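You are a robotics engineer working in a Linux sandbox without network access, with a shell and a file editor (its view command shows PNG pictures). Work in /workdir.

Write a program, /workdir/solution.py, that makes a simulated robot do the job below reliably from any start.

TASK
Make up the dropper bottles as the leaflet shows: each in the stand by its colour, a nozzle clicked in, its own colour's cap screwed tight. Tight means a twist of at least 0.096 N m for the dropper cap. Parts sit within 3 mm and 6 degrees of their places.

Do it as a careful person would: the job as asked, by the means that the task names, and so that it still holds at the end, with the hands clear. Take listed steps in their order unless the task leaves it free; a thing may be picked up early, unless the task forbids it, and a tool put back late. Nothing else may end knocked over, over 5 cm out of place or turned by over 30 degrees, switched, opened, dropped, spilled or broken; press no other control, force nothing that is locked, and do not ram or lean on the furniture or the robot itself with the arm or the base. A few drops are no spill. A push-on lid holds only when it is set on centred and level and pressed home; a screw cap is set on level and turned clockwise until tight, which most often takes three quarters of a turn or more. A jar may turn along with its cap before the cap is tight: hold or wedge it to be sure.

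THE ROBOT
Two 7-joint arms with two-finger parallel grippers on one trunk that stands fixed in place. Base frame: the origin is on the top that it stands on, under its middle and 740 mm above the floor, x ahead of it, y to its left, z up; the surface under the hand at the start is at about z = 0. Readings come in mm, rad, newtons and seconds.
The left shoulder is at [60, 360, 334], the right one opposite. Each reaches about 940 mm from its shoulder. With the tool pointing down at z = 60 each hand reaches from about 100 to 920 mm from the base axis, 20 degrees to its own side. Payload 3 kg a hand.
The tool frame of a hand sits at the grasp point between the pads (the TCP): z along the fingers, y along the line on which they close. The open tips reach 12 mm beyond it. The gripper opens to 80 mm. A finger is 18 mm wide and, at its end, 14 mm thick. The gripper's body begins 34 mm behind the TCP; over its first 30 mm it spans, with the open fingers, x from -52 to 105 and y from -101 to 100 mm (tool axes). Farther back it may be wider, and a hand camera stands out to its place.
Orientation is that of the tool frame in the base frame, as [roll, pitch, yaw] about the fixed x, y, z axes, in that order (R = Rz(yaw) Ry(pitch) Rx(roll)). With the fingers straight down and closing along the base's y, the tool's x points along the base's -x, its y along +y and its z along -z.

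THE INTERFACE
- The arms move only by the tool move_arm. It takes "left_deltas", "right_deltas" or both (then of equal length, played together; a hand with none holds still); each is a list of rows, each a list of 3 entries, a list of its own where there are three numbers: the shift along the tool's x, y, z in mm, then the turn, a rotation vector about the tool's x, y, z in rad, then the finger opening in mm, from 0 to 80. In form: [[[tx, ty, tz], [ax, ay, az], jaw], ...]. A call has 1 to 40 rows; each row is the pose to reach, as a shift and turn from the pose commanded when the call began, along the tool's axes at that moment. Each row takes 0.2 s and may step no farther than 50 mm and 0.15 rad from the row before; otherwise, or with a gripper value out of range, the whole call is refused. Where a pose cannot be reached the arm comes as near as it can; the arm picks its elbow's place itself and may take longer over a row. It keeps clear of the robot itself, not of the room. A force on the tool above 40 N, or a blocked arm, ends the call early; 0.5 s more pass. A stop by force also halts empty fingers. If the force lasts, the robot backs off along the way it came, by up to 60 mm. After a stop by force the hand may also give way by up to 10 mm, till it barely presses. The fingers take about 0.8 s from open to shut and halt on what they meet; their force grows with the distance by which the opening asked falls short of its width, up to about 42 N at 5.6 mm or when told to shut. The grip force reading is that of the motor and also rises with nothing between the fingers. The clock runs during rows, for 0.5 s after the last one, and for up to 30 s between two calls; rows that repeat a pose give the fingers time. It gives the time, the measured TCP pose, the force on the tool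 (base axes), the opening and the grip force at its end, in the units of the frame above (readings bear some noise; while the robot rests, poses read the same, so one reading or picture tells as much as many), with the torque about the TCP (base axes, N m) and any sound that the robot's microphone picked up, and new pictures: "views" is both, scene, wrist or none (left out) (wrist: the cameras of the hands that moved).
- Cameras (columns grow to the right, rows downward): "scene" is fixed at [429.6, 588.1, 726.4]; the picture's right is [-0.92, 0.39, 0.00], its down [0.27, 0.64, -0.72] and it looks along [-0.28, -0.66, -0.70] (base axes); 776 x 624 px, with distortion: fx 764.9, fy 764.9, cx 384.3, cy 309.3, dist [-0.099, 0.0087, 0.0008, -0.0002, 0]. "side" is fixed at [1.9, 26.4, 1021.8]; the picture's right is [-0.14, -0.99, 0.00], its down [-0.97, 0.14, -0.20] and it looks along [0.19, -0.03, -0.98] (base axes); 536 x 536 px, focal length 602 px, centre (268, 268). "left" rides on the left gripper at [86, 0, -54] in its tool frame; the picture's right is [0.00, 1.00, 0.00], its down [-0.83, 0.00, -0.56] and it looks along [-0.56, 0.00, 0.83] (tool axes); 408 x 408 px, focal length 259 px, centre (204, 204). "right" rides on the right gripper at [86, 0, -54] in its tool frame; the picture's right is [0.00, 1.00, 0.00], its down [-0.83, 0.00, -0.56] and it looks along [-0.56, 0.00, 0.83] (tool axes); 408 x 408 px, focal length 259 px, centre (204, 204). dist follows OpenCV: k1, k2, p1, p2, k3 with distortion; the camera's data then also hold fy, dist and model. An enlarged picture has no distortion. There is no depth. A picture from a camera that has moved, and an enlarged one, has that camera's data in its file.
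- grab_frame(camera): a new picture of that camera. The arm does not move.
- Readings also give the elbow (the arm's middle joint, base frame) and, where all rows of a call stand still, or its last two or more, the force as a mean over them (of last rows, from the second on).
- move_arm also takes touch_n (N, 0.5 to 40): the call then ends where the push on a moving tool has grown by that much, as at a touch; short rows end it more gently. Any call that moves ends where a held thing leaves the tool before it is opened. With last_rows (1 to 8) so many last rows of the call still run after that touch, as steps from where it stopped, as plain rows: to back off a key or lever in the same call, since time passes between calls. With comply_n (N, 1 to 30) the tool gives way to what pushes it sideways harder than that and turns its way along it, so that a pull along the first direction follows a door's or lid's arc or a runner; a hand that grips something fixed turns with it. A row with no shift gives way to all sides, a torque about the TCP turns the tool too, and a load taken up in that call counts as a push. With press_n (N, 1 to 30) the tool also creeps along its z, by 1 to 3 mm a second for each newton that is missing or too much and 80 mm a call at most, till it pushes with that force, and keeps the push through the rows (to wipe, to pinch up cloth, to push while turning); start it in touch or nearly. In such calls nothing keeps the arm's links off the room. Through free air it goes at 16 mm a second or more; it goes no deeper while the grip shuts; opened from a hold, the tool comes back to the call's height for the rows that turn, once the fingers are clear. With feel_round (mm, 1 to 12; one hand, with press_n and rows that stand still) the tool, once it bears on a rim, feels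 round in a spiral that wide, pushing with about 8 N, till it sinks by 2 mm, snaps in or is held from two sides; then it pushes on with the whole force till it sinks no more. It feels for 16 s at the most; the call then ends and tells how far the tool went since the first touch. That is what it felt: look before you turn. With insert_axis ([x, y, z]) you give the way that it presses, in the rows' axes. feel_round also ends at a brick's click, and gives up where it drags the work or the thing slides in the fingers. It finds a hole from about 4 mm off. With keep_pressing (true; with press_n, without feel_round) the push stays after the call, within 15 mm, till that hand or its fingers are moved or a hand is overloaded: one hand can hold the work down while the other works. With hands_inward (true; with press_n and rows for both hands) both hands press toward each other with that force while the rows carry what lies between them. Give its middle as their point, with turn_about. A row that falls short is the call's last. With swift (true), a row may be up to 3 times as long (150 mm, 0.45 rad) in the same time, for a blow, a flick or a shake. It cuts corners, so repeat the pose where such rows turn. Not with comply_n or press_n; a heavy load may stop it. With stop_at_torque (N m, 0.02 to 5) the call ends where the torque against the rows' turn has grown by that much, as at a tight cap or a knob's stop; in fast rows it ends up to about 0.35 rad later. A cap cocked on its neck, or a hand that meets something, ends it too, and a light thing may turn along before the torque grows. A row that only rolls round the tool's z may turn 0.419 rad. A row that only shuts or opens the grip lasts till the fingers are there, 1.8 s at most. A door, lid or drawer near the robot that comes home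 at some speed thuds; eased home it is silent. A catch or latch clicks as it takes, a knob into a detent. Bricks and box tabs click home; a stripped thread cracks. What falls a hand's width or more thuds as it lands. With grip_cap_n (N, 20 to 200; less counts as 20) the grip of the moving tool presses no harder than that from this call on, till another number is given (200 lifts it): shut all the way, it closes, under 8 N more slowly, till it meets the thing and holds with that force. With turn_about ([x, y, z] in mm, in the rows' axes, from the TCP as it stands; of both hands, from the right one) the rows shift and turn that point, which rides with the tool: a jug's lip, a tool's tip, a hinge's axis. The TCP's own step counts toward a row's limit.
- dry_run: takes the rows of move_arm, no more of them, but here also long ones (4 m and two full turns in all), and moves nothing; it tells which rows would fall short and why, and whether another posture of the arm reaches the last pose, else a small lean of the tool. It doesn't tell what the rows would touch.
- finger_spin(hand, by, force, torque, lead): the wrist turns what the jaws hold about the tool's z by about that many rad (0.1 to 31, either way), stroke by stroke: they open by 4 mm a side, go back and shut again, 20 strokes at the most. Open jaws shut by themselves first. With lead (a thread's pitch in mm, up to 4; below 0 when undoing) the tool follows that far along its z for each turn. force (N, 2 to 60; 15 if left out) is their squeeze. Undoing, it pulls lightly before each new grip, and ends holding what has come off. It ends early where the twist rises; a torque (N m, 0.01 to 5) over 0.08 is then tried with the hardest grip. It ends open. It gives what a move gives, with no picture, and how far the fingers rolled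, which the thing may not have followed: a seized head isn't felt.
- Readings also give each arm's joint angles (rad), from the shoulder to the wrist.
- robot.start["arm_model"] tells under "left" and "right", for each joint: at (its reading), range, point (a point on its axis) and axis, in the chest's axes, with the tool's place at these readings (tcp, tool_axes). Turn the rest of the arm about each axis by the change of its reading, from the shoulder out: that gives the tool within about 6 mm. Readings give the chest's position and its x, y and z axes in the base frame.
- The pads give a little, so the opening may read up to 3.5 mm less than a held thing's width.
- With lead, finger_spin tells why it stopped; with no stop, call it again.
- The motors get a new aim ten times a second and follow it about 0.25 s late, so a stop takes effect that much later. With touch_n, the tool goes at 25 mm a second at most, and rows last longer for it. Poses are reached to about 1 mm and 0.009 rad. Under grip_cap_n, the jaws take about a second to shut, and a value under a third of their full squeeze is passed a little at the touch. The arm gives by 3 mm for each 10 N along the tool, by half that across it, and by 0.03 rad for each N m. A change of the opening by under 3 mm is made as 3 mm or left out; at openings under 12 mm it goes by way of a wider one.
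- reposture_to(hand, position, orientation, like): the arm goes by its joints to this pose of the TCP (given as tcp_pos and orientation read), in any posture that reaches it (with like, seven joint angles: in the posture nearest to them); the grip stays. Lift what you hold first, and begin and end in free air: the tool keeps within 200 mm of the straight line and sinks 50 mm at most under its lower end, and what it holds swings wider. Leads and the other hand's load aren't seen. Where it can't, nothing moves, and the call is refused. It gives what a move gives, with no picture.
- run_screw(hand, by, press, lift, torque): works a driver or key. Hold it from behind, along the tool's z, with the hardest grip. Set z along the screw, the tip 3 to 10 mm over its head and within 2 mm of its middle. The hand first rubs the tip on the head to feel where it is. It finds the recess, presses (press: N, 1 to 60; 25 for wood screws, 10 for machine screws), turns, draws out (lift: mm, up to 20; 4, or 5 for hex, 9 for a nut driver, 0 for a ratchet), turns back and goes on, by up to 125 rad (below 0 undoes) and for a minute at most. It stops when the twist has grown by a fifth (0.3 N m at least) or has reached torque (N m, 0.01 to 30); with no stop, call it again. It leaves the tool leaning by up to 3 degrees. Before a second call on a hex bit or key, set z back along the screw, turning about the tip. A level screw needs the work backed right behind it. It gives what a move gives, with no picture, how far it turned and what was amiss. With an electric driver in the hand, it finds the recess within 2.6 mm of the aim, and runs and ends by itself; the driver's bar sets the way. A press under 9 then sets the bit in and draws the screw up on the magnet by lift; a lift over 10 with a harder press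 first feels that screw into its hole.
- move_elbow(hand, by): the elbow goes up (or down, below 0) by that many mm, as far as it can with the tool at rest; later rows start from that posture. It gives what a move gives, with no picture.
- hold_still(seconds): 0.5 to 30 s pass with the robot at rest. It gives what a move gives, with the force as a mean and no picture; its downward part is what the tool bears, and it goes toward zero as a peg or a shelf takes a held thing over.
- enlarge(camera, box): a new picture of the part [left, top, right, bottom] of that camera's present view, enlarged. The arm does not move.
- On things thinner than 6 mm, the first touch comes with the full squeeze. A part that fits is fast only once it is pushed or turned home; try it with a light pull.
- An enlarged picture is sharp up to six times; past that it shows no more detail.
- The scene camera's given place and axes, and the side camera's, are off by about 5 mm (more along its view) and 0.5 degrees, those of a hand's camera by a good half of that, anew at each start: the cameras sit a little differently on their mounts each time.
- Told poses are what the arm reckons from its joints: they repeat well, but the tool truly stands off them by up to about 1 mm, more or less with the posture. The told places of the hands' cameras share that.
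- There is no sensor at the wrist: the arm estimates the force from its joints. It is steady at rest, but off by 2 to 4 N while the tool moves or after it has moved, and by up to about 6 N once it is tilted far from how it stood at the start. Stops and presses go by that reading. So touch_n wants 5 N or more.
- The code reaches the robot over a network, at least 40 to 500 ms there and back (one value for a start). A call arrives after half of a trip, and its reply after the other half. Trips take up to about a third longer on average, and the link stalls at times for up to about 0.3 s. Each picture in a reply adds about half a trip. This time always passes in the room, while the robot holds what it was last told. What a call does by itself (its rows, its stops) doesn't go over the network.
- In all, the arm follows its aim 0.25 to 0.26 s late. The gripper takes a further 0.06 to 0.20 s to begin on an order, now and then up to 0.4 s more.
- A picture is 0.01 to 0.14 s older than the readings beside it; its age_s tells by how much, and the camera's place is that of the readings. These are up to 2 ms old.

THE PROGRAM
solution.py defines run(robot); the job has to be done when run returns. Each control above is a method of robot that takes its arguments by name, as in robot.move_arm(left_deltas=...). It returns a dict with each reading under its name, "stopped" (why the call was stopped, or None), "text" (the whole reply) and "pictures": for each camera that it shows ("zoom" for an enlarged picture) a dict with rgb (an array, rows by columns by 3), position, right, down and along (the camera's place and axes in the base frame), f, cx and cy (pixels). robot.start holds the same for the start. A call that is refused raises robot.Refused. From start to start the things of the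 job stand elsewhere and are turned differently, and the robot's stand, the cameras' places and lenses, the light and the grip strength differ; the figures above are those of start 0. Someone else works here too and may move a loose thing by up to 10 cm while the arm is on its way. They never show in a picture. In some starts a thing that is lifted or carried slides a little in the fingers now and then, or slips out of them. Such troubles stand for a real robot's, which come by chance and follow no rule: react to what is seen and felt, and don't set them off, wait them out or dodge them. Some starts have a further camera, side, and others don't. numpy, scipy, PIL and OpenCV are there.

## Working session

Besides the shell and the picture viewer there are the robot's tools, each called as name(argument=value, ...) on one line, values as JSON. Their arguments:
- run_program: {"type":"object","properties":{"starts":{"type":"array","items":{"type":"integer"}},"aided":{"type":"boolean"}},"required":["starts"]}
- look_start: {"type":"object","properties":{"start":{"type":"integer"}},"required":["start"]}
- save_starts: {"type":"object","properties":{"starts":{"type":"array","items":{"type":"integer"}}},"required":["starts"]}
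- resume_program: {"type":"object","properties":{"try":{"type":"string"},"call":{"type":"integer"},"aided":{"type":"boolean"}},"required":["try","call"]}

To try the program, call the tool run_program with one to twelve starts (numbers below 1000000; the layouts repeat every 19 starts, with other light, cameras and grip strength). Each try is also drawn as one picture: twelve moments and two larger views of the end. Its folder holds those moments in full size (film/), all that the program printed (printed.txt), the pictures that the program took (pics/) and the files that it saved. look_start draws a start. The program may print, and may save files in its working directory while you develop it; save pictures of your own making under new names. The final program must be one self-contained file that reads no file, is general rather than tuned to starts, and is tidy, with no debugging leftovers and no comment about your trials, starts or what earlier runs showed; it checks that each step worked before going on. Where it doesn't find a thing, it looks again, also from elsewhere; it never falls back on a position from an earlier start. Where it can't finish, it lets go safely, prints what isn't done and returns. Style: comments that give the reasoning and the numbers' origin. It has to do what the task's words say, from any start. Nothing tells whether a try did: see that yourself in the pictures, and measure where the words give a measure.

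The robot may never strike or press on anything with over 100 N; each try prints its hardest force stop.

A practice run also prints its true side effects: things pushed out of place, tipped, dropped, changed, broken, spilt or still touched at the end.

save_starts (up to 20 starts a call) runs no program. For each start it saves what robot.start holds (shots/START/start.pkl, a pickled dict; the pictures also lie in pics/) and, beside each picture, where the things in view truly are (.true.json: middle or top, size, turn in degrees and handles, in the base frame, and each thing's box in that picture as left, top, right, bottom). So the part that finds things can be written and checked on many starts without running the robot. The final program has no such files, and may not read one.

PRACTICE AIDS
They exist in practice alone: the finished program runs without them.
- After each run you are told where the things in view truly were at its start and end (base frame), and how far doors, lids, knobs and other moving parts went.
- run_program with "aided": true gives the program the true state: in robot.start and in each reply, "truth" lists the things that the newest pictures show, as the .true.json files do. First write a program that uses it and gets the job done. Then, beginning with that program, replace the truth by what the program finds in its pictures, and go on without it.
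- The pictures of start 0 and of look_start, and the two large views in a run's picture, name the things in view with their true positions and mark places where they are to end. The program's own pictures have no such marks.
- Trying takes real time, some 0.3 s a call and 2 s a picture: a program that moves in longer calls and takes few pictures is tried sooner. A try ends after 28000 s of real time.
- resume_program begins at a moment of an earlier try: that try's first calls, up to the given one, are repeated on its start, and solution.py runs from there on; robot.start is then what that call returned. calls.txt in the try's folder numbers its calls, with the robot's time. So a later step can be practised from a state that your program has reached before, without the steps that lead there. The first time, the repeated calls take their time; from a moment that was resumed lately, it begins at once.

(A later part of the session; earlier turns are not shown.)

```bash
cd /workdir && sed -n 268,395p src/p7_job.py
```

```text
        """Do the next thing. Parts in tight spots are moved out first, before more is built up beside them."""
        table = self.table
        kind = STEPS[min(table.stage.values())]
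        for part in table.parts:
            if not self.direct(part, table.filled(part.kind)) and (self.relocate(part) or self.unseat(part)):
                return
        due = [part for part in table.parts if part.kind == kind]
        if not due:
            raise Trouble(f'no loose {kind} is to be seen')
        plans = [(*plan, part) for part in due if (plan := self.direct(part, table))]
        if plans:
            _, way, colour, part = min(plans, key=first)
            self.take(part, way)
            self.put_in(way.arm if way.grasp.use == 'fit' else self.hand_over(way.arm, colour), colour)
            return
        if not any(self.make_room(part) for part in due):
            self.failures.clear()
            raise Trouble(f'there is no way to take the {due[0]}')

    def make_room(self, part):
        """Move a loose part away that hinders the best grasp of this one. False if there is none to move."""
        bare = copy.copy(self.table)
        bare.parts = []
        plan = self.direct(part, bare)
        for way in [plan[1]] if plan else self.ways(part, ANY, bare)[:1]:
            needed = hand_blocks(way.grasp.on(part), way.grasp.opening)
            for other in self.table.parts:
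                if other is not part and not ways_to_take(way.arm, part, [way.grasp], other.blocks()):
                    if self.relocate(other, needed):
                        return True
        return False

    def unseat(self, part):
        """Take open bottles out of the stand again if they bar the way to a fallen part. False if none do."""
        table, emptied = self.table, copy.copy(self.table)
        colours = [colour for colour in COLOURS if table.stage[colour] == 1]
        for chosen in (chosen for count in range(4) for chosen in itertools.combinations(colours, count)):
            emptied.stage = table.stage | dict.fromkeys(chosen, 0)
            if ways := self.ways(part, ANY, emptied):
                break
        else:
            return False
        for colour in chosen:
            bottle, table.stage[colour] = Thing('bottle', table.seat('bottle', colour), colour), 0
            table.parts.append(bottle)
            self.pending.add(colour)    # if it slips, it may drop back into its pocket
            if not self.relocate(bottle, hand_blocks(ways[0].grasp.on(part), ways[0].grasp.opening)):
                table.parts.remove(bottle)
                table.stage[colour] = 1
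                return False
        return bool(chosen)

    # ------------------------------------------------------------ handling parts

    def take(self, part, way):
        """Go in along the fingers and look three times on the way; grip the part and lift it."""
        arm, grasp, views = way.arm, way.grasp, []
        goal = grasp.on(part)
        self.failures += [goal] * 2     # struck off again: one when the hand is there, one when the part is lifted
        self.park(self.other(arm))
        self.travel(arm, way.joints)
        arm.grip(grasp.opening)
        arm.exit = arm.tool
        self.measure_fixtures(arm, part)
        for back in (STANDOFF, 45, 16):
            arm.move(goal @ shift(z=-back), 20, touch_n=TOUCH)
            views.append(arm.look(part.middle, part.shape.radius + 5 + back / 10))
            self.measure_resting(part, views)
            alike = [option for option in grasps(part, [grasp.use]) if abs(option.opening - arm.jaw) < 1.5
                     and abs(option.rake - grasp.rake) < 3 and turned_by(option.on(part), goal) < 0.15]
            ways = ways_to_take(arm, part, alike, self.table.blocks(part) + self.idle(arm))
            if not ways:
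                raise Changed(f'the {part} cannot be taken as planned')
            grasp = min(ways, key=first).grasp
            goal = grasp.on(part)
        arm.settle(goal @ shift(z=-10), touch_n=TOUCH)
        arm.settle(goal, touch_n=TOUCH)
        self.failures.pop()
        self.close(arm, part, grasp.width if grasp.use in DIRECT else None)
        self.table.parts.remove(part)
        arm.load, arm.exit = (as_set_down(part, grasp), grasp.hold), shift(z=LIFT) @ goal
        arm.withdraw()
        arm.rest()
        self.failures.pop()

    def close(self, arm, part, width):
        """Grip a part. The pads give, so the opening reads up to 3.5 mm less than its width."""
        opening = arm.jaw
        arm.grip(0, GRIP)
        if arm.opening < 4 or (width and not width - 3.5 < arm.opening < width + 1.5):
            arm.grip(opening)
            raise Trouble(f'the {arm.name} hand did not get hold of the {part}')

    def release(self, arm):
        arm.load = None
        arm.grip(arm.opening + 10)

    def lower(self, arm, goal):
        """Lower the load until it touches, to 3 mm under the goal if the fingers can. Gives the height left."""
        depth = np.clip(placed([goal], finger_points(arm.opening))[..., 2].min() - SKIM, 0, 3)
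        stride = max(2.5, (arm.tool[2, 3] - goal[2, 3]) / 30)       # slowly, since a stop comes a quarter second late
        stopped = arm.play(arm.line(shift(z=-depth) @ goal, stride), touch_n=8)['stopped']
        arm.rest()
        if not stopped and arm.tool[2, 3] > goal[2, 3] + 6:     # more than it gives without feeling a touch
            raise Changed(f'the {arm.name} arm does not get down')
        if not stopped:     # take the push out, or the hand would sink once it opens
            arm.play([shift(z=max(arm.tool[2, 3] - goal[2, 3] + depth, 0)) @ arm.tool])
        return arm.tool[2, 3] - goal[2, 3]

    def is_handy(self, part, table):
        """Whether a part can be put in with ease from where it rests, or be set upright if it is a lying bottle."""
        if part.kind == 'bottle' and part.axis[2] < 0.9:
            return any(way.cost < 8 for way in self.ways(part, ['fit'], table))
        plan = self.direct(part, table)
        return plan and plan[0] < (9 if part.kind == 'bottle' else 6)

    def good_places(self, arm, load, opening, others, needed):
        """Handy places for a load, each with the posture over it.

        They are clear of the other loose parts, and of the blocks that mark room needed for something else.
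        """
        part, hold = load
        later = self.table.filled(part.kind)
        later.parts = others
        places = ways_to_put(arm, part, hold, opening, later.blocks() + self.idle(arm) + list(needed))
        for place, joints in itertools.islice(places, 48):
            if self.is_handy(part.at(place).laid_flat() if part.leans else part.at(place), later):
                yield place, joints
```

```bash
cd /workdir && cat src/p6_plan.py
```

```text
# ---------------------------------------------------------------- planning

STANDOFF = 90.      # a straight approach along the fingers begins this far back
SKIM = 1.           # the fingertips stay this far over what a part lies on
LIFT = 40.          # enough to clear the stand, the holder and whatever lies beside the part
GUARD = 18.         # the robot's own guard halts hand and fingers about this far from an arm's base
# A part is put in by a grasp from the top along its axis: the TCP's height in the part's frame, and the width there.
# The fingertips end 0.8 mm over the nozzle's flange, and 16 mm over the stand for a bottle. A cap's top edge is kept
# well within the pads, 1.5 mm behind the TCP: near their upper end, 8 mm behind it, the edge can catch on a pad.
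TOP_GRASP = {'nozzle': (FLANGE_HEIGHT + TIP + 0.8, 2 * NOZZLE_RADIUS), 'cap': (CAP_HALF - 1.5, 2 * CAP_RADIUS),
             'bottle': (50., 2 * BOTTLE_HALF)}
# A lying nozzle or cap is taken by its lower end, 1 mm under its origin, to leave the top to the other hand:
# how deep the fingers reach beside its axis, the width there, and the slants that keep the hands apart.
END_GRASP = {'nozzle': (6, 2 * PLUG_RADIUS, (0, -0.27)), 'cap': (12, 2 * CAP_RADIUS, (0, -0.25, -0.45))}
# How far over its seat a part hovers, so that it does not hide the seat, and where it is about to go in.
HOVER = {'bottle': 70., 'nozzle': 35., 'cap': 60.}
ENTRY = {'bottle': 27., 'nozzle': 13., 'cap': 17.}

Way = namedtuple('Way', 'cost arm grasp joints')       # costs have no unit; at 5 or so a thing is only just possible
DIRECT, ANY = ('fit', 'give'), ('fit', 'give', 'move')


class Grasp(namedtuple('Grasp', 'use hold width opening cost rake')):
    """use: 'fit' if the part can be put in so, 'give' if it can be handed over, 'move' if only set down again.

    hold: the tool's pose in the part's frame. rake: how far the closing fingers have to draw the part there.
    """

    def on(self, part):
        return part.place @ self.hold @ shift(y=self.rake)


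def top_hold(kind, roll=0., pitch=0.):
    return shift(z=TOP_GRASP[kind][0]) @ turn(Z * roll) @ turn(Y * (np.pi + pitch))


def rolls(kind):
    return np.linspace(0, 2 * np.pi, 4 if kind == 'bottle' else 24, endpoint=False)


def pinch(part, height, skew, lean, aside=0., over=0.):
    """A hold over that point of a part's axis, with the fingers across the axis but for the skew, and leaning.

    The TCP stays 4 mm short of the axis, and farther if the fingertips would come too near what the part lies on.
    """
    tool = shift(*carry(part.place, (0, 0, height))) @ turn(Z * (part.azimuth + skew))
    tool = tool @ shift(aside, 0, over) @ turn(Y * (np.pi + lean))
    tips = tool[2, 3] + TIP * tool[2, 2] - FINGER_HALF * abs(tool[2, 0])
    level = max(part.lowest, 0) + (part.lowest > 3)         # a top other than the table's is less well known
    return inverse(part.place) @ tool @ shift(z=min((tips - level - SKIM) / abs(tool[2, 2]), -4))


def direct_grasps(part):
    """The grasps of a resting part that lead on to its seat: use, hold, width and cost."""
    kind, rise = part.kind, np.arcsin(np.clip(part.axis[2], -1, 1))
    if kind == 'bottle':
        # Nothing is pressed or turned, so the hand may slant as far as it clears the table beside an upright bottle:
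        # 0.75 rad with the camera below, 1.25 with it above. These two take a lying bottle too.
        for roll, pitch in itertools.product(rolls(kind), np.arange(-3, 6) * 0.25):
            hold = top_hold(kind, roll, pitch)
            cost = 2 * abs(pitch) + 2 * angle_between((part.place @ hold)[:3, 2], -Z)
            yield 'fit', hold, 2 * BOTTLE_HALF, cost
            if pitch >= 1 and rise > 1.4:       # in a tight spot, the nearer half of its sides will do
                yield 'fit', hold @ shift(z=-15), 2 * BOTTLE_HALF, cost + 4
        # The neck of an upright bottle can be taken from any side, with the fingers just over the shoulder.
        for roll, pitch in itertools.product(np.arange(18) * np.pi / 9, (0, 0.5, 0.8, 1.1, 1.3) if rise > 1.4 else ()):
            yield 'fit', shift(z=26 + 2 * (pitch > 0)) @ top_hold(kind, roll, pitch), 2 * NECK_RADIUS, 4 + 2 * pitch
    elif rise > 1.1:
        for roll in rolls(kind):
            yield 'fit', top_hold(kind, roll), TOP_GRASP[kind][1], 0
    elif rise < -1.1 and kind == 'cap':
        for roll in rolls(kind):
            yield 'give', turn(Y * np.pi) @ top_hold(kind, roll), 2 * CAP_RADIUS, 0
    elif not part.leans:
        depth, width, slants = END_GRASP[kind]
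        for slant in slants:
            height = -1 - FINGER_HALF / np.cos(slant) - depth * abs(np.tan(slant))
            yield 'give', pinch(part, height, 0, slant - rise), width, 6 * abs(slant)


def moving_grasps(part):
    """To get a part out of a tight spot, it may be pinched from any side, though best straight across.

    Where the hand cannot get over a lying part, it nips the near end, with the TCP 9 or only 2 mm within it. It can
    lean more if it stays higher; up to 0.6 radii higher, the pads still reach under the widest place.
    """
    if part.kind == 'bottle' and part.axis[2] > 0.9:
        return
    points = np.vstack([np.linspace(piece[:-48], piece[48:], 12).reshape(-1, 3)[::2] for piece in part.shape.pieces])
    leans = [sign * lean for lean in (0.1, 0.2, 0.3, 0.45, 0.6, 0.8) for sign in (-1, 1)] + [0, 0.9]
    height, radius = (FLANGE_HEIGHT, NOZZLE_RADIUS) if part.kind == 'nozzle' else (part.shape.middle[2], CAP_RADIUS)
    wall = 2 * (BOTTLE_HALF - PAINT_HALF) * (part.kind == 'bottle')
    lying = abs(part.axis[2]) < 0.9
    for skew, lean in itertools.product(np.arange(48) * np.pi / 24, leans):
        # More than 0.27 rad askew, the fingers meet a cap or a bottle at its corners, and a slight nip squeezes it out.
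        askew = lying and part.kind != 'nozzle' and abs(np.sin(2 * skew)) > 0.52
        nips = [(9, 0)] if askew else itertools.product((9, 2), (0, 0.6 * radius)) if lying else []
        side = np.copysign(1, lean)
        end = (side * (points - height * Z) @ part.place[:3, :3].T @ heading(part.azimuth + skew)).max()
        spots = [(-5, 0), (0, 0), (5, 0)] + [(side * (end - bite), over) for bite, over in nips if end - bite > 5]
        for aside, over in spots:
            hold = pinch(part, height, skew, lean, aside, over)
            x, y, z = carry(inverse(hold), points).T
            outside = np.maximum(np.abs(x) - FINGER_HALF, z - TIP)      # of the pads' outline
            held, y = y[outside < -2], y[outside < 1.5]
            if len(held) and np.ptp(held) > 11 and np.ptp(y) < 60:      # anything thinner is a nozzle's cone
                cost = 3 * abs(np.sin(skew)) + abs(np.sin(2 * skew)) + 2 * abs(lean) + (abs(aside) + over) / 8
                yield 'move', hold @ shift(y=y.min() + np.ptp(y) / 2), np.ptp(y) + wall, cost + 3 * askew


def grasps(part, uses):
    """All grasps for these uses, whether or not there is room: with 6 mm of play a side, or with 3 if need be.

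    As a last resort the hand stays aside with its jaws wide, and one finger rakes the part over the table to the other.
    """
    options, shares = [], (-1, -0.5, 0.5, 1) if part.lowest < 3 else ()
    for use, hold, width, cost in itertools.chain(direct_grasps(part), moving_grasps(part) if 'move' in uses else ()):
        ways = [(12, 0, 0), (6, 1.5, 0)] if use in uses else []
        if use == 'move':
            ways += [(6, 6 + 4 * abs(share), share * (74 - width) / 2) for share in shares]
        options += [Grasp(use, hold, width, width + play + 2 * abs(rake), cost + extra, rake)
                    for play, extra, rake in ways]
    return options


def as_set_down(part, grasp):
    """A part that is held by its top is set down upright, any other as it rested."""
    return part.set_upright() if grasp.use == 'fit' else part


def hand_room(tools, openings, blocks):
    """Room round the fingers, which may skim the table, and round the rest of the hand."""
    fingers, hand = placed(tools, finger_points(openings)), placed(tools, HAND_POINTS)
    rooms = [np.minimum(clearance(points, blocks), clearance(points, BASES) - GUARD) for points in (fingers, hand)]
    return np.where(fingers[..., 2].min(1) > SKIM / 2, rooms[0], -1), np.minimum(rooms[1], hand[..., 2].min(1))


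def arm_room(arm, joints, blocks):
    balls, radii = arm.chain.balls(joints)
    return np.minimum(clearance(balls, blocks, radii), (balls[..., 2] - radii).min(1))


def postures(arm, paths, openings, blocks):
    """For short paths of tool poses (path, pose): the joints at the last pose and a cost, infinite if it can't be done.

    The fingers need 1.5 mm, since they go where things were measured closely; hand and arm need 4 mm.
    """
    paths = np.asarray(paths)
    openings = np.broadcast_to(openings, len(paths))
    joints, costs, strain = np.zeros((len(paths), 7)), np.zeros(len(paths)), np.zeros(len(paths))
    for tools in paths.swapaxes(0, 1):
        alive = np.isfinite(costs)
        if alive.any():
            fingers, hand = hand_room(tools[alive], openings[alive], blocks)
            tight = 6 * (1 - np.minimum(fingers, 6) / 6) + 4 * (1 - np.minimum(hand, 16) / 16)
            costs[alive] = np.where((fingers > 1.5) & (hand > 4), np.maximum(costs[alive], tight), np.inf)
    for step, tools in enumerate(paths.swapaxes(0, 1)):
        alive = np.isfinite(costs)
        if alive.any():
            joints[alive], reached = arm.chain.solve(tools[alive], joints[alive] if step else None)
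            spare = np.minimum(joints - arm.chain.low, arm.chain.high - joints).min(1)[alive]
            strain[alive] = np.maximum(strain[alive], 5 * (1 - spare / 0.35))
            costs[alive] += np.where(reached & (spare > 0.08) & (arm_room(arm, joints[alive], blocks) > 4), 0, np.inf)
    return joints, costs + strain


def approach_path(tool):
    return [tool, shift(z=LIFT) @ tool, tool @ shift(z=-20), tool @ shift(z=-50), tool @ shift(z=-STANDOFF)]


def can_rake(part, grasp, blocks):
    """Whether the fingers have a free way as they close, tried in steps of their own thickness."""
    openings = np.arange(grasp.width + 6, grasp.opening, 2 * 14)
    return hand_room([grasp.on(part)] * len(openings), openings, blocks)[0].min() > 1.5


def ways_to_take(arm, part, options, blocks):
    """Those of the grasps that the arm has room for, each with its posture at the standoff."""
    if not options:
        return []
    joints, costs = postures(arm, [approach_path(grasp.on(part)) for grasp in options],
                             [grasp.opening for grasp in options], blocks)
    return [Way(cost + grasp.cost + 0.2 * np.abs(posture - arm.home).max(), arm, grasp, posture)
            for grasp, posture, cost in zip(options, joints, costs)
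            if np.isfinite(cost) and (not grasp.rake or can_rake(part, grasp, blocks))]


def way_to_seat(arm, kind, hold, seat, blocks):
    """The best turn of a part about its seat's axis: the cost, the turn and the posture in which it hovers."""
    turns = np.array([turn(Z * roll) for roll in rolls(kind)])
    paths = [[tool, tool @ shift(z=-60), shift(z=ENTRY[kind]) @ tool, shift(z=HOVER[kind]) @ tool]
             for tool in seat @ turns @ hold]
    joints, costs = postures(arm, paths, TOP_GRASP[kind][1] + 14, blocks)
    # A cap is to be turned a long way clockwise. Otherwise the less the last joint moves the better.
    costs += 0.1 * (arm.chain.roll_left(joints)[0] if kind == 'cap' else np.abs(joints[:, 6] - arm.joints[6]))
    return min(zip(costs, turns, joints), key=first)


def free_roll(arm, blocks):
    """How far the open hand can roll back and forth about its z, within the last joint's range and clear of things."""
    spans = []
    for sign, spare in zip((-1, 1), arm.chain.roll_left(arm.joints)):
        angles = np.arange(0, max(spare - 0.3, 0.01), 0.1)
        fingers, hand = hand_room([arm.tool @ turn(Z * sign * angle) for angle in angles], [44] * len(angles), blocks)
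        spans.append(angles[max(np.cumprod((fingers > 1.5) & (hand > 6)).sum() - 1, 0)])
    return spans


def meeting(giver, taker, near, blocks):
    """Where to hand the giver's load over: both postures and the taker's hold.

    The hands lean toward each other by the same angle. Low is best, since a part that slips then does not roll far.
    """
    part, hold = giver.load
    behind = -hold[:3, 2]
    rise = np.pi / 2 - angle_between(behind, Z) / 2
    end_on = behind[2] < -0.9
    side = np.arctan2(*hold[1::-1, 0] if end_on else behind[1::-1])     # this side of the part is turned up
    # Crossed fingers straighten a nozzle both ways; thicker parts leave room only for parallel ones.
    crossings = (np.pi / 2, -np.pi / 2) if part.kind == 'nozzle' or end_on else (0,)
    places = np.array([aimed(spot, heading(taker.side * np.pi / 2 + skew, rise), Z) @ turn(-Z * side)
                       for spot in corners((270, 330, 390), np.arange(-280, 281, 70), (110, 160, 230, 320))
                       for skew in (-0.5, 0, 0.5)])
    tools = places @ hold
    giving, costs = postures(giver, np.stack([tools @ shift(z=-60), tools], 1), giver.opening + 10,
                             blocks + [taker.base])
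    costs += places[:, 2, 3] / 25 + sum(np.linalg.norm(places[:, :2, 3] - spot[:2], axis=1) for spot in near) / 150
    best = np.argsort(costs)[:80]
    options = []
    for grasp in (top_hold(part.kind, side + crossing) for crossing in crossings):
        tools = places[best] @ grasp
        taking, more = postures(taker, np.stack([tools, tools @ shift(z=-STANDOFF)], 1), TOP_GRASP[part.kind][1] + 12,
                                blocks + [giver.base])
        more += tools[:, 0, 0] < -0.5       # a camera that faces the robot has no pale leaflet behind the part
        options += zip(costs[best] + more, giving[best], taking, itertools.repeat(grasp))
    cost, *found = min(options, key=first)
    if not np.isfinite(cost):
        raise Trouble(f'there is no room to hand the {part} over')
    return found


def ways_to_put(arm, part, hold, opening, blocks):
    """Free places for a part as it now rests, roomy and near ones first: its pose there, and the posture over it."""
    spots = corners(np.arange(220, 461, 40), np.arange(-360, 361, 40), [10])
    low, high = (clearance(spots[:, None] + (0, 0, z), blocks, enough=150.) for z in (0, 60))
    costs = np.maximum(70 - low, 0) / 8 + (150 - high) / 20 + np.linalg.norm(spots - part.middle, axis=1) / 150
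    costs += (190 - clearance(spots[:, None], BASES, enough=190.)) / 10     # nearer, the robot's guard may halt the arm
    level = shift(-part.middle[0], -part.middle[1], -part.lowest) @ part.place
    level = shift(z=max(SKIM - placed([level @ hold], finger_points(opening))[..., 2].min(), 0)) @ level
    for spot in spots[low > 45][np.argsort(costs[low > 45])][:20]:
        places = [shift(*spot[:2]) @ turn(Z * angle) @ level for angle in np.arange(8) * np.pi / 4]
        paths = [np.roll(approach_path(place @ hold), -2, 0) for place in places]      # ends over the place
        joints, strain = postures(arm, paths, opening, blocks)
        yield from ((places[k], joints[k]) for k in np.argsort(strain) if strain[k] < 4)


def leg(arm, start, end, upright):
    """Postures and tool poses on the way by the joints, in steps that fit a row. upright: an axis to keep vertical."""
    count = int((np.abs(end - start) / ([0.055] * 4 + [0.13] * 3)).sum()) + 2
    joints = np.linspace(start, end, count)
    tools = arm.chain.forward(joints)[0]
    if upright is not None:
        for tool in tools:
            tool[:3, :3] = turn(np.cross(tool[:3, :3] @ upright, Z))[:3, :3] @ tool[:3, :3]
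    return joints, tools


def route(arm, goal, blocks):
    """The lowest way to a posture that keeps 25 mm of room, or near its ends as much as those have.

    Gives its legs, and whether the load is to be kept upright on them.
    """
    ends = np.array([arm.joints, goal])
    tools = arm.chain.forward(ends)[0]
    load, upright = np.zeros((1, 3)), None
    if arm.load:
        part, hold = arm.load
        load = carry(inverse(hold), np.vstack(part.shape.pieces)[::5])
        if part.kind == 'bottle' and min((tool @ inverse(hold))[2, 2] for tool in tools) > 0.95:
            upright = inverse(hold)[:3, 2]      # an open bottle is carried level
    options = []
    bends = [*itertools.product((0, 0.25, 0.5), (False, True)), (None, False)]
    for back, (arch, cut), height in itertools.product((0, STANDOFF), bends, (0, 130, 180, 250, 340)):
        # At either end the hand may first go back along its fingers, and up to that height.
        outer = tools @ shift(z=-back)
        outer[:, 2, 3] = np.maximum(outer[:, 2, 3], height)
        raised, reached = arm.chain.solve(outer, ends)
        used = reached & (outer[:, 2, 3] > tools[:, 2, 3] + 10)
        if height and not used.any():
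            continue
        # Between them the way swings wide, unless it is cut short. It may arch, with the shoulder leaning back,
        # or lead by the home posture.
        middle = np.where(used[:, None], raised, ends).mean(0)
        if cut:
            chord = arm.chain.forward(middle[None])[0]
            chord[0, :2, 3] = outer[:, :2, 3].mean(0)
            middle = arm.chain.solve(chord, middle)[0][0]
        vias = [arm.home] if arch is None else [middle - arch * np.eye(7)[1]] if arch or cut else []
        stops = [ends[0], *raised[:1][used[:1]], *vias, *raised[1:][used[1:]], goal]
        legs = [leg(arm, start, end, upright) for start, end in zip(stops, stops[1:])]
        joints, poses = (np.concatenate(column) for column in zip(*legs))
        points = placed(poses, np.vstack([finger_points(arm.opening)[0], HAND_POINTS, load]))
        room = np.min([clearance(points, blocks + BASES), points[..., 2].min(1), arm_room(arm, joints, blocks)], 0)
        gone = np.r_[0, np.cumsum(np.linalg.norm(np.diff(points, axis=0), axis=2).max(1))]
        slack = (room - np.minimum(25, np.minimum(room[0] + gone / 8, room[-1] + (gone[-1] - gone) / 8) - 3)).min()
        if slack >= 0:
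            return legs, upright is not None
        if room.min() > min(room[0], room[-1], 8) - 1:
            options.append((slack, legs))
    if not options:
        raise Changed(f'there is no free way for the {arm.name} arm')
    return max(options, key=first)[1], upright is not None
```

```bash
cd /workdir && ls runs/061_start73; wc -l runs/061_start73/log.txt; cut -c1-220 runs/061_start73/log.txt | head -150
```

```text
calls.txt
film
film.png
fit001.pkl
fit001_rest_nozzle.jpg
fit002.pkl
fit002_rest_nozzle.jpg
fit003.pkl
fit003_rest_nozzle.jpg
fit004.pkl
fit004_fixt_holder.jpg
fit005.pkl
fit005_rest_nozzle.jpg
fit006.pkl
fit006_rest_nozzle.jpg
fit007.pkl
fit007_rest_nozzle.jpg
fit008.pkl
fit008_rest_nozzle.jpg
fit009.pkl
fit009_fixt_holder.jpg
fit010.pkl
fit010_rest_nozzle.jpg
fit011.pkl
fit011_fixt_stand.jpg
fit012.pkl
fit012_rest_nozzle.jpg
fit013.pkl
fit013_rest_nozzle.jpg
fit014.pkl
fit014_rest_nozzle.jpg
fit015.pkl
fit015_fixt_stand.jpg
fit016.pkl
fit016_rest_nozzle.jpg
fit017.pkl
fit017_rest_nozzle.jpg
fit018.pkl
fit018_rest_nozzle.jpg
fit019.pkl
fit019_fixt_stand.jpg
fit020.pkl
fit020_rest_nozzle.jpg
fit021.pkl
fit021_rest_nozzle.jpg
fit022.pkl
fit022_rest_nozzle.jpg
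fit023.pkl
fit023_rest_bottle.jpg
fit024.pkl
fit024_rest_bottle.jpg
fit025.pkl
fit025_rest_bottle.jpg
fit026.pkl
fit026_seat_stand.jpg
fit027.pkl
fit027_held_bottle.jpg
fit028.pkl
fit028_seat_neck.jpg
fit029.pkl
fit029_rest_bottle.jpg
fit030.pkl
fit030_rest_bottle.jpg
fit031.pkl
fit031_rest_bottle.jpg
fit032.pkl
fit032_seat_stand.jpg
fit033.pkl
fit033_held_bottle.jpg
fit034.pkl
fit034_seat_neck.jpg
fit035.pkl
fit035_rest_bottle.jpg
fit036.pkl
fit036_rest_bottle.jpg
fit037.pkl
fit037_rest_bottle.jpg
fit038.pkl
fit038_seat_stand.jpg
fit039.pkl
fit039_held_bottle.jpg
fit040.pkl
fit040_seat_neck.jpg
fit041.pkl
fit041_rest_nozzle.jpg
fit042.pkl
fit042_rest_nozzle.jpg
fit043.pkl
fit043_rest_nozzle.jpg
fit044.pkl
fit044_held_nozzle.jpg
fit045.pkl
fit045_held_nozzle.jpg
fit046.pkl
fit046_held_nozzle.jpg
fit047.pkl
fit047_rest_nozzle.jpg
fit048.pkl
fit048_rest_nozzle.jpg
fit049.pkl
fit049_rest_nozzle.jpg
fit050.pkl
fit050_rest_nozzle.jpg
fit051.pkl
fit051_rest_nozzle.jpg
fit052.pkl
fit052_rest_nozzle.jpg
fit053.pkl
fit053_rest_nozzle.jpg
fit054.pkl
fit054_held_nozzle.jpg
fit055.pkl
fit055_held_nozzle.jpg
fit056.pkl
fit056_held_nozzle.jpg
fit057.pkl
fit057_seat_neck.jpg
fit058.pkl
fit058_held_nozzle.jpg
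fit059.pkl
fit059_held_nozzle.jpg
fit060.pkl
fit060_seat_nozzle.jpg
fit061.pkl
fit061_rest_nozzle.jpg
fit062.pkl
fit062_rest_nozzle.jpg
fit063.pkl
fit063_rest_nozzle.jpg
fit064.pkl
fit064_held_nozzle.jpg
fit065.pkl
fit065_held_nozzle.jpg
fit066.pkl
fit066_held_nozzle.jpg
fit067.pkl
fit067_seat_neck.jpg
fit068.pkl
fit068_held_nozzle.jpg
fit069.pkl
fit069_held_nozzle.jpg
fit070.pkl
fit070_seat_nozzle.jpg
log.txt
pics
printed.txt
readings.pkl
solution.py
survey1.pkl
survey10.pkl
survey11.pkl
survey12.pkl
survey13.pkl
survey14.pkl
survey15.pkl
survey16.pkl
survey17.pkl
survey2.pkl
survey3.pkl
survey4.pkl
survey5.pkl
survey6.pkl
survey7.pkl
survey8.pkl
survey9.pkl
686 runs/061_start73/log.txt
CLEAR t=0 real=0 ()
      1.6 l move_arm 5  p=[471.2, 267.4, 400.2] F=[0.0, -0.4, 1.2] Mz=-0.06 w=79.9  
      3.7 l reposture_to   p=[319.6, 399.7, 610.6] F=[1.4, -0.7, -1.2] Mz=0.12 w=79.9  
      5.2 r move_arm 5  p=[456.1, -94.1, 399.9] F=[1.5, 1.3, 0.8] Mz=-0.09 w=79.9  
      7.3 r reposture_to   p=[320.3, -400.3, 610.2] F=[0.1, 1.0, -0.3] Mz=-0.18 w=79.9  
SURVEY t=7 real=5 ()
      8.8 l reposture_to   p=[349.6, 360.1, 400.2] F=[0.1, 0.1, 1.5] Mz=0.2 w=79.9  
      10.2 l move_arm 1 {'grip_cap_n': 200} p=[349.6, 360.1, 399.8] F=[-0.1, 0.4, 1.4] Mz=0.22 w=15.8  
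      12.7 l move_arm 1 {'grip_cap_n': 200} p=[349.6, 360.1, 399.8] F=[0.0, 0.4, 1.3] Mz=0.24 w=79.9  
      15.0 l move_arm 1 {'grip_cap_n': 200} p=[349.6, 360.1, 399.8] F=[-0.1, 0.4, 1.4] Mz=0.25 w=79.9  
      19.0 l reposture_to   p=[350.3, 80.0, 399.7] F=[-1.1, -1.3, 1.7] Mz=0.0 w=79.9  
      19.7 l move_arm 1 {'grip_cap_n': 200} p=[350.3, 79.9, 399.6] F=[-1.0, -1.4, 1.8] Mz=0.02 w=79.9  
      23.8 l reposture_to   p=[320.0, 400.3, 610.1] F=[0.6, -0.4, 0.2] Mz=0.02 w=79.9  
      25.3 r reposture_to   p=[349.7, -360.2, 400.2] F=[0.6, 1.2, 0.6] Mz=0.35 w=79.9  
      27.1 r move_arm 1 {'grip_cap_n': 200} p=[349.6, -360.2, 400.1] F=[0.5, 1.0, 0.8] Mz=0.33 w=16.2  
      29.6 r move_arm 1 {'grip_cap_n': 200} p=[349.6, -360.2, 400.1] F=[0.6, 0.9, 1.1] Mz=0.34 w=79.9  
      31.9 r move_arm 1 {'grip_cap_n': 200} p=[349.6, -360.2, 400.1] F=[0.7, 1.1, 0.9] Mz=0.34 w=79.9  
      35.7 r reposture_to   p=[350.0, -79.1, 399.8] F=[1.7, 0.0, -0.1] Mz=0.0 w=79.9  
      36.5 r move_arm 1 {'grip_cap_n': 200} p=[350.0, -79.5, 399.8] F=[1.3, -0.3, 0.1] Mz=-0.03 w=79.9  
      40.7 r reposture_to   p=[320.0, -400.2, 610.1] F=[0.6, 1.4, 1.5] Mz=0.11 w=79.9  
   table ('red', 'yellow', 'blue') [231.57  80.81] ['nozzle [127.   6.   7.] ', 'red cap [ 398. -151.   12.] ', 'blue cap [ 292. -193.   13.] ', 'nozzle [321. -42.   6.] ', 'nozzle [ 305. -109.    6.] ', 'blue bottle [23
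TAKE t=41 real=81 nozzle at [126.86   5.98   6.53] axis [ 0.87  0.41 -0.27] leans=False right move open=25 cost=5.2
      62.9 r reposture_to   p=[152.0, 13.3, 102.6] F=[0.2, 0.3, 1.3] Mz=0.03 w=79.9 DQ=0.07 
      64.1 r move_arm 1 {'grip_cap_n': 200} p=[152.1, 13.4, 102.6] F=[0.2, 0.4, 1.4] Mz=0.03 w=24.1  
      65.9 r move_arm 1 {'touch_n': 10.0} p=[152.1, 13.2, 103.6] F=[0.1, 0.8, 1.3] Mz=-0.05 w=24.1  
   measure_resting nozzle #1 match=0.97 fits=1 d=[-0.63  0.44 -0.06] w=[ 0. -0. -0.] at=[117.92   2.6    9.  ]
      70.2 r move_arm 3 {'touch_n': 10.0} p=[142.8, 12.1, 59.2] F=[1.0, 0.8, 0.0] Mz=0.1 w=24.1  
   measure_resting nozzle #2 match=0.94 fits=1 d=[-0.15  0.09 -0.08] w=[ 0. -0. -0.] at=[117.76   2.69   8.92]
      73.8 r move_arm 2 {'touch_n': 10.0} p=[137.7, 9.3, 29.7] F=[-0.2, 0.9, 0.8] Mz=0.2 w=24.1  
   measure_resting nozzle #3 match=0.92 fits=1 d=[-0.15 -0.16 -0.16] w=[ 0. -0. -0.] at=[117.61   2.53   8.74]
      76.4 r move_arm 1 {'touch_n': 10.0} p=[136.0, 9.6, 24.4] F=[0.1, 0.9, 0.7] Mz=0.28 w=24.1  
      78.4 r move_arm 1 {'touch_n': 10.0} p=[133.3, 8.1, 14.1] F=[0.5, 1.7, 3.4] Mz=0.26 w=24.1  
      80.3 r move_arm 1  p=[134.6, 8.3, 14.4] F=[0.5, 2.2, 3.2] Mz=0.19 w=24.1  
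      82.1 r move_arm 1  p=[134.2, 9.3, 14.3] F=[0.7, 1.7, 2.5] Mz=0.12 w=24.1  
      83.9 r move_arm 1  p=[133.9, 9.4, 15.2] F=[1.0, 1.7, 2.6] Mz=0.06 w=24.1  
      85.8 r move_arm 1  p=[133.9, 7.8, 13.9] F=[1.8, 0.8, 2.0] Mz=0.06 w=24.1  
      87.5 r move_arm 1 {'grip_cap_n': 20.0} p=[133.9, 8.0, 13.9] F=[1.8, 0.7, 1.6] Mz=0.1 w=10.8  
   close right nozzle w=10.8 
      90.7 r move_arm 1 {'grip_cap_n': 200} p=[133.5, 9.1, 55.3] F=[1.7, -1.2, 0.4] Mz=-0.44 w=20.9  
   X right move_arm the nozzle slipped out of the right hand
!!! the nozzle slipped out of the right hand; looking again
CLEAR t=92 real=116 ()
      93.1 r move_arm 4  p=[142.6, 11.3, 104.8] F=[1.0, 0.9, 0.7] Mz=-0.14 w=20.9  
      97.0 r reposture_to   p=[319.7, -400.3, 610.3] F=[0.4, 0.8, -0.8] Mz=0.1 w=20.9  
SURVEY t=97 real=119 ()
      98.5 l reposture_to   p=[349.6, 360.2, 399.6] F=[-1.3, 1.2, 1.0] Mz=0.08 w=79.9  
      99.3 l move_arm 1 {'grip_cap_n': 200} p=[349.6, 360.3, 399.9] F=[-1.4, 1.1, 0.9] Mz=0.09 w=79.9  
      103.3 l reposture_to   p=[349.7, 80.0, 400.0] F=[-0.5, -0.1, -0.3] Mz=0.1 w=79.9  
      104.0 l move_arm 1 {'grip_cap_n': 200} p=[349.9, 80.3, 400.1] F=[-0.5, -0.1, -0.3] Mz=0.09 w=79.9  
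      108.2 l reposture_to   p=[320.1, 400.3, 610.5] F=[-0.8, 0.1, -0.5] Mz=-0.09 w=79.9  
      109.8 r reposture_to   p=[349.9, -360.0, 400.2] F=[1.4, 0.6, 1.5] Mz=0.12 w=20.9  
      111.2 r move_arm 1 {'grip_cap_n': 200} p=[349.8, -360.4, 399.4] F=[0.8, 0.7, 2.1] Mz=0.12 w=79.9  
      115.1 r reposture_to   p=[350.3, -79.2, 399.7] F=[-0.7, 0.7, -0.3] Mz=0.13 w=79.9  
      115.9 r move_arm 1 {'grip_cap_n': 200} p=[350.4, -79.6, 399.8] F=[-0.5, 1.0, -0.5] Mz=0.14 w=79.9  
      120.1 r reposture_to   p=[320.0, -400.5, 609.9] F=[0.9, 2.4, 0.3] Mz=0.16 w=79.9  
   table ('red', 'yellow', 'blue') [231.67  80.57] ['blue cap [ 292. -193.   13.] ', 'red cap [ 398. -151.   12.] ', 'nozzle [ 305. -109.    6.] ', 'nozzle [321. -42.   6.] ', 'blue bottle [233. 331.  39.] ', 'red bottle
TAKE t=120 real=164 nozzle at [ 305.16 -109.47    5.96] axis [ 0.82  0.51 -0.27] leans=False left move open=34 cost=4.3
      140.2 l reposture_to   p=[299.2, -118.5, 103.1] F=[0.4, 1.5, 1.1] Mz=0.12 w=79.9  
      141.4 l move_arm 1 {'grip_cap_n': 200} p=[299.3, -118.4, 103.1] F=[0.5, 1.4, 1.0] Mz=0.09 w=34.2  
   measure_fixtures holder #4 match=0.96 fits=1 d=[-0.73 -0.85  0.  ] w=[0. 0. 0.] at=[279.86 -75.69   0.  ]
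      143.3 l move_arm 1 {'touch_n': 10.0} p=[300.2, -118.2, 103.1] F=[-0.1, 0.9, 1.3] Mz=0.02 w=34.2  
   measure_resting nozzle #5 match=0.95 fits=1 d=[-1.09 -0.82  0.05] w=[ 0.   -0.   -0.01] at=[ 296.23 -115.02    8.53]
      147.6 l move_arm 3 {'touch_n': 10.0} p=[298.7, -120.0, 57.7] F=[1.3, 0.0, 1.6] Mz=0.12 w=34.2  
   measure_resting nozzle #6 match=0.93 fits=1 d=[0.07 0.13 0.27] w=[ 0. -0.  0.] at=[ 296.32 -114.92    8.8 ]
      151.2 l move_arm 2 {'touch_n': 10.0} p=[298.7, -118.8, 28.4] F=[-0.5, 0.4, 0.8] Mz=0.19 w=34.2  
   measure_resting nozzle #7 match=0.95 fits=1 d=[-0.02 -0.09 -0.25] w=[ 0. -0. -0.] at=[ 296.3  -115.01    8.54]
      153.8 l move_arm 1 {'touch_n': 10.0} p=[298.4, -118.6, 23.2] F=[-0.2, 0.3, 0.4] Mz=0.19 w=34.2  
      155.7 l move_arm 1  p=[298.4, -118.5, 23.2] F=[-0.2, 0.3, 0.4] Mz=0.18 w=34.2  
      157.5 l move_arm 1  p=[299.1, -119.6, 23.2] F=[0.8, 0.9, 0.3] Mz=0.14 w=34.2  
      159.3 l move_arm 1  p=[298.9, -119.7, 23.2] F=[0.8, 0.8, 0.3] Mz=0.13 w=34.2  
      161.1 l move_arm 1  p=[298.6, -118.5, 23.4] F=[0.3, 0.6, 1.0] Mz=-0.02 w=34.2  
      162.1 l move_arm 1 {'touch_n': 10.0} p=[298.3, -119.0, 12.4] F=[1.1, 0.6, 2.1] Mz=0.06 w=34.2  
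      164.0 l move_arm 1  p=[298.5, -119.1, 12.4] F=[1.3, 1.2, 2.5] Mz=0.07 w=34.2  
      165.8 l move_arm 1  p=[298.7, -119.0, 13.5] F=[0.2, 0.3, 2.4] Mz=0.01 w=34.2  
      168.4 l move_arm 1 {'grip_cap_n': 20.0} p=[298.8, -118.8, 13.5] F=[0.7, -0.8, 1.2] Mz=-0.04 w=19.1  
   close left nozzle w=19.1 
      170.6 l move_arm 3  p=[298.5, -119.1, 51.9] F=[0.6, -1.1, 0.5] Mz=0.09 w=19.1  
PUT_DOWN t=172 real=200 left
      173.1 l reposture_to   p=[298.8, -119.6, 130.0] F=[1.1, -0.4, 0.1] Mz=-0.01 w=19.1  
      175.8 l reposture_to   p=[334.6, -368.6, 130.4] F=[0.5, 0.5, 1.5] Mz=-0.03 w=19.1  
      176.8 l reposture_to   p=[334.5, -369.2, 53.4] F=[0.1, 0.8, 0.5] Mz=0.22 w=19.1  
LOWER t=177 real=207 left
      180.8 l move_arm 17 {'touch_n': 8} p=[334.5, -368.5, 13.2] F=[-0.4, -1.3, 2.7] Mz=0.26 w=19.1  
      182.6 l move_arm 1  p=[334.5, -368.4, 13.2] F=[-0.6, -1.1, 2.3] Mz=0.24 w=19.1  
   -> 0.008565561061850246
      183.6 l move_arm 1 {'grip_cap_n': 200} p=[334.4, -368.3, 13.0] F=[-0.5, -0.8, 1.2] Mz=0.27 w=29.2  
      186.6 l move_arm 6  p=[334.8, -368.5, 102.9] F=[-0.2, -1.0, -0.1] Mz=0.08 w=29.2  
   measure_resting nozzle #8 match=0.98 fits=1 d=[0.35 2.55 0.12] w=[ 0.   -0.    0.11] at=[ 333.08 -363.03    8.86]
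TAKE t=188 real=223 nozzle at [321.41 -42.16   5.93] axis [-0.93 -0.26 -0.27] leans=False left move open=45 cost=4.5
      196.7 l reposture_to   p=[322.5, -35.1, 103.1] F=[0.5, -0.7, 0.5] Mz=0.01 w=29.2  
      197.7 l move_arm 1 {'grip_cap_n': 200} p=[321.7, -35.1, 102.8] F=[-0.3, -0.3, 0.6] Mz=-0.01 w=45.0  
   measure_fixtures holder #9 match=0.48 fits=1 d=[ 0.07 -2.15  0.  ] w=[0.   0.   0.07] at=[279.93 -77.83   0.  ]
      199.7 l move_arm 1 {'touch_n': 10.0} p=[321.8, -35.0, 102.6] F=[-0.5, -1.0, 0.4] Mz=0.06 w=45.0  
   measure_resting nozzle #10 match=0.27 fits=1 d=[ 0.19 -0.91  0.  ] w=[ 0.    0.   -0.23] at=[330.75 -42.66   8.46]
!!! the nozzle is no longer where it was; looking again
CLEAR t=201 real=232 ()
      201.8 l move_arm 1  p=[321.8, -35.3, 102.9] F=[0.3, -0.8, 0.5] Mz=-0.03 w=45.0  
      204.9 l reposture_to   p=[319.6, 399.9, 610.1] F=[-2.1, -0.6, -0.5] Mz=0.04 w=45.0  
SURVEY t=205 real=235 ()
      206.5 l reposture_to   p=[349.9, 359.9, 399.9] F=[0.7, 0.2, 0.7] Mz=0.14 w=45.0  
      207.7 l move_arm 1 {'grip_cap_n': 200} p=[349.8, 359.9, 399.9] F=[0.9, 0.3, 0.7] Mz=0.11 w=79.9  
      211.7 l reposture_to   p=[350.2, 79.8, 399.5] F=[0.5, 1.1, 0.5] Mz=0.18 w=79.9  
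      212.4 l move_arm 1 {'grip_cap_n': 200} p=[350.4, 80.2, 399.6] F=[0.5, 1.2, 0.5] Mz=0.16 w=79.9  
      216.5 l reposture_to   p=[320.0, 400.0, 610.1] F=[1.6, -0.1, 0.1] Mz=0.09 w=79.9  
      218.0 r reposture_to   p=[349.7, -359.5, 399.9] F=[1.3, 0.7, 1.4] Mz=0.21 w=79.9  
      218.8 r move_arm 1 {'grip_cap_n': 200} p=[349.4, -359.5, 400.5] F=[1.2, 0.9, 1.2] Mz=0.16 w=79.9  
      222.7 r reposture_to   p=[350.0, -78.9, 399.8] F=[1.9, 1.5, 1.3] Mz=0.17 w=79.9  
      223.4 r move_arm 1 {'grip_cap_n': 200} p=[350.0, -80.2, 399.8] F=[2.1, 1.1, 0.7] Mz=0.08 w=79.9  
      227.6 r reposture_to   p=[319.7, -400.1, 610.1] F=[2.1, 2.0, 0.2] Mz=0.09 w=79.9  
   table ('red', 'yellow', 'blue') [231.63  80.84] ['nozzle [ 340. -357.    6.] ', 'blue cap [ 292. -193.   13.] ', 'red cap [ 398. -151.   12.] ', 'nozzle [77. -7.  6.] ', 'yellow cap [ 151. -153.   12.] ', 'blue bottle
      241.4 l reposture_to   p=[400.1, 239.7, 400.0] F=[-0.8, 1.7, -0.1] Mz=0.12 w=79.9  
      242.2 l move_arm 1 {'grip_cap_n': 200} p=[400.0, 239.9, 400.1] F=[-0.6, 0.9, 0.2] Mz=0.06 w=79.9  
      246.4 l reposture_to   p=[269.9, -29.8, 339.7] F=[0.4, 0.2, 0.9] Mz=0.12 w=79.9  
      247.2 l move_arm 1 {'grip_cap_n': 200} p=[269.8, -29.8, 339.7] F=[0.4, 0.2, 0.9] Mz=0.13 w=79.9  
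      251.7 l reposture_to   p=[319.4, 400.2, 610.6] F=[-0.2, -0.1, 0.2] Mz=-0.08 w=79.9  
      253.9 r reposture_to   p=[399.7, -240.7, 399.7] F=[-1.0, 2.6, -1.5] Mz=0.23 w=79.9  
      255.4 r move_arm 1 {'grip_cap_n': 200} p=[399.7, -240.7, 399.8] F=[-0.9, 2.5, -1.4] Mz=0.22 w=79.9  
      259.4 r reposture_to   p=[269.7, 30.5, 339.6] F=[1.1, 1.7, 0.4] Mz=0.05 w=79.9  
      260.2 r move_arm 1 {'grip_cap_n': 200} p=[270.1, 30.1, 339.8] F=[1.5, 2.0, 0.3] Mz=0.06 w=79.9  
      264.8 r reposture_to   p=[319.5, -400.4, 610.1] F=[1.0, 0.2, 2.1] Mz=-0.16 w=79.9  
   table ('red', 'yellow', 'blue') [231.24  80.75] ['nozzle [ 340. -357.    6.] ', 'red cap [ 398. -151.   12.] ', 'blue cap [ 292. -193.   13.] ', 'yellow cap [ 151. -153.   12.] ', 'nozzle [77. -7.  6.] ', 'blue bottle
TAKE t=265 real=354 nozzle at [289.37   2.7    6.32] axis [-0.16 -0.95 -0.27] leans=False right move open=43 cost=5.7
      297.9 r reposture_to   p=[298.0, 5.8, 103.1] F=[2.0, 0.0, -0.1] Mz=0.0 w=79.9  
      299.1 r move_arm 1 {'grip_cap_n': 200} p=[298.1, 5.8, 103.1] F=[2.0, -0.1, 0.2] Mz=0.0 w=42.8  
   measure_fixtures stand #11 match=0.97 fits=1 d=[-0.02  0.21  0.  ] w=[ 0.  0. -0.] at=[231.22  80.96   0.  ]
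      301.1 r move_arm 1 {'touch_n': 10.0} p=[297.3, 4.5, 103.2] F=[1.8, -0.1, 0.4] Mz=0.02 w=42.8  
   measure_resting nozzle #12 match=0.90 fits=1 d=[0.52 0.3  0.  ] w=[ 0.   -0.    0.03] at=[291.1   12.08   8.85]
      305.4 r move_arm 3 {'touch_n': 10.0} p=[297.6, 6.2, 57.9] F=[0.7, 1.1, 0.6] Mz=0.11 w=42.8  
   measure_resting nozzle #13 match=0.84 fits=1 d=[ 0.05  0.04 -0.06] w=[-0.    0.    0.01] at=[291.04  12.14   8.78]
      309.0 r move_arm 2 {'touch_n': 10.0} p=[297.9, 5.7, 29.0] F=[0.5, 1.5, 2.1] Mz=0.0 w=42.8  
   measure_resting nozzle #14 match=0.82 fits=1 d=[ 0.06  0.   -0.14] w=[-0.  0.  0.] at=[291.06  12.15   8.64]
!!! the nozzle is no longer where it was; looking again
CLEAR t=310 real=383 ()
      311.8 r move_arm 5  p=[298.1, 6.4, 103.4] F=[0.3, 1.3, -0.5] Mz=-0.23 w=42.8  
      314.9 r reposture_to   p=[319.9, -399.8, 610.1] F=[1.4, 0.7, 1.8] Mz=-0.23 w=42.8  
SURVEY t=315 real=386 ()
      316.5 l reposture_to   p=[349.7, 359.6, 399.8] F=[-1.0, 1.3, 0.6] Mz=0.14 w=79.9  
      317.2 l move_arm 1 {'grip_cap_n': 200} p=[349.7, 359.6, 400.1] F=[-1.2, 1.3, 0.6] Mz=0.14 w=79.9  
      321.2 l reposture_to   p=[349.6, 79.4, 399.7] F=[-0.5, 1.8, -0.9] Mz=0.15 w=79.9  
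      322.0 l move_arm 1 {'grip_cap_n': 200} p=[349.7, 79.8, 399.8] F=[-0.4, 1.7, -0.8] Mz=0.17 w=79.9  
      326.0 l reposture_to   p=[320.0, 400.1, 610.5] F=[1.3, 0.9, -1.2] Mz=-0.02 w=79.9  
      327.6 r reposture_to   p=[349.9, -359.7, 400.1] F=[0.4, 2.1, 0.8] Mz=0.32 w=42.8  
      328.8 r move_arm 1 {'grip_cap_n': 200} p=[349.8, -359.7, 400.0] F=[0.3, 1.9, 0.2] Mz=0.31 w=79.9  
      332.8 r reposture_to   p=[349.8, -79.9, 400.2] F=[1.3, 1.1, -0.5] Mz=0.09 w=79.9  
      333.5 r move_arm 1 {'grip_cap_n': 200} p=[350.5, -79.6, 400.1] F=[1.1, 1.8, -0.6] Mz=0.11 w=79.9  
      337.6 r reposture_to   p=[320.0, -400.0, 610.2] F=[1.3, 1.3, 1.4] Mz=0.17 w=79.9  
   table ('red', 'yellow', 'blue') [231.43  80.88] ['nozzle [ 340. -357.    6.] ', 'blue cap [ 292. -193.   13.] ', 'red cap [ 398. -151.   12.] ', 'nozzle [77. -7.  6.] ', 'yellow cap [ 151. -153.   12.] ', 'red bottle 
      351.4 l reposture_to   p=[400.2, 240.0, 399.9] F=[-2.5, 0.8, 0.0] Mz=0.22 w=79.9  
      352.2 l move_arm 1 {'grip_cap_n': 200} p=[399.9, 240.5, 400.0] F=[-2.5, 0.7, -0.1] Mz=0.2 w=79.9  
      356.4 l reposture_to   p=[269.7, -29.9, 340.1] F=[0.0, 0.4, -0.1] Mz=0.07 w=79.9  
```

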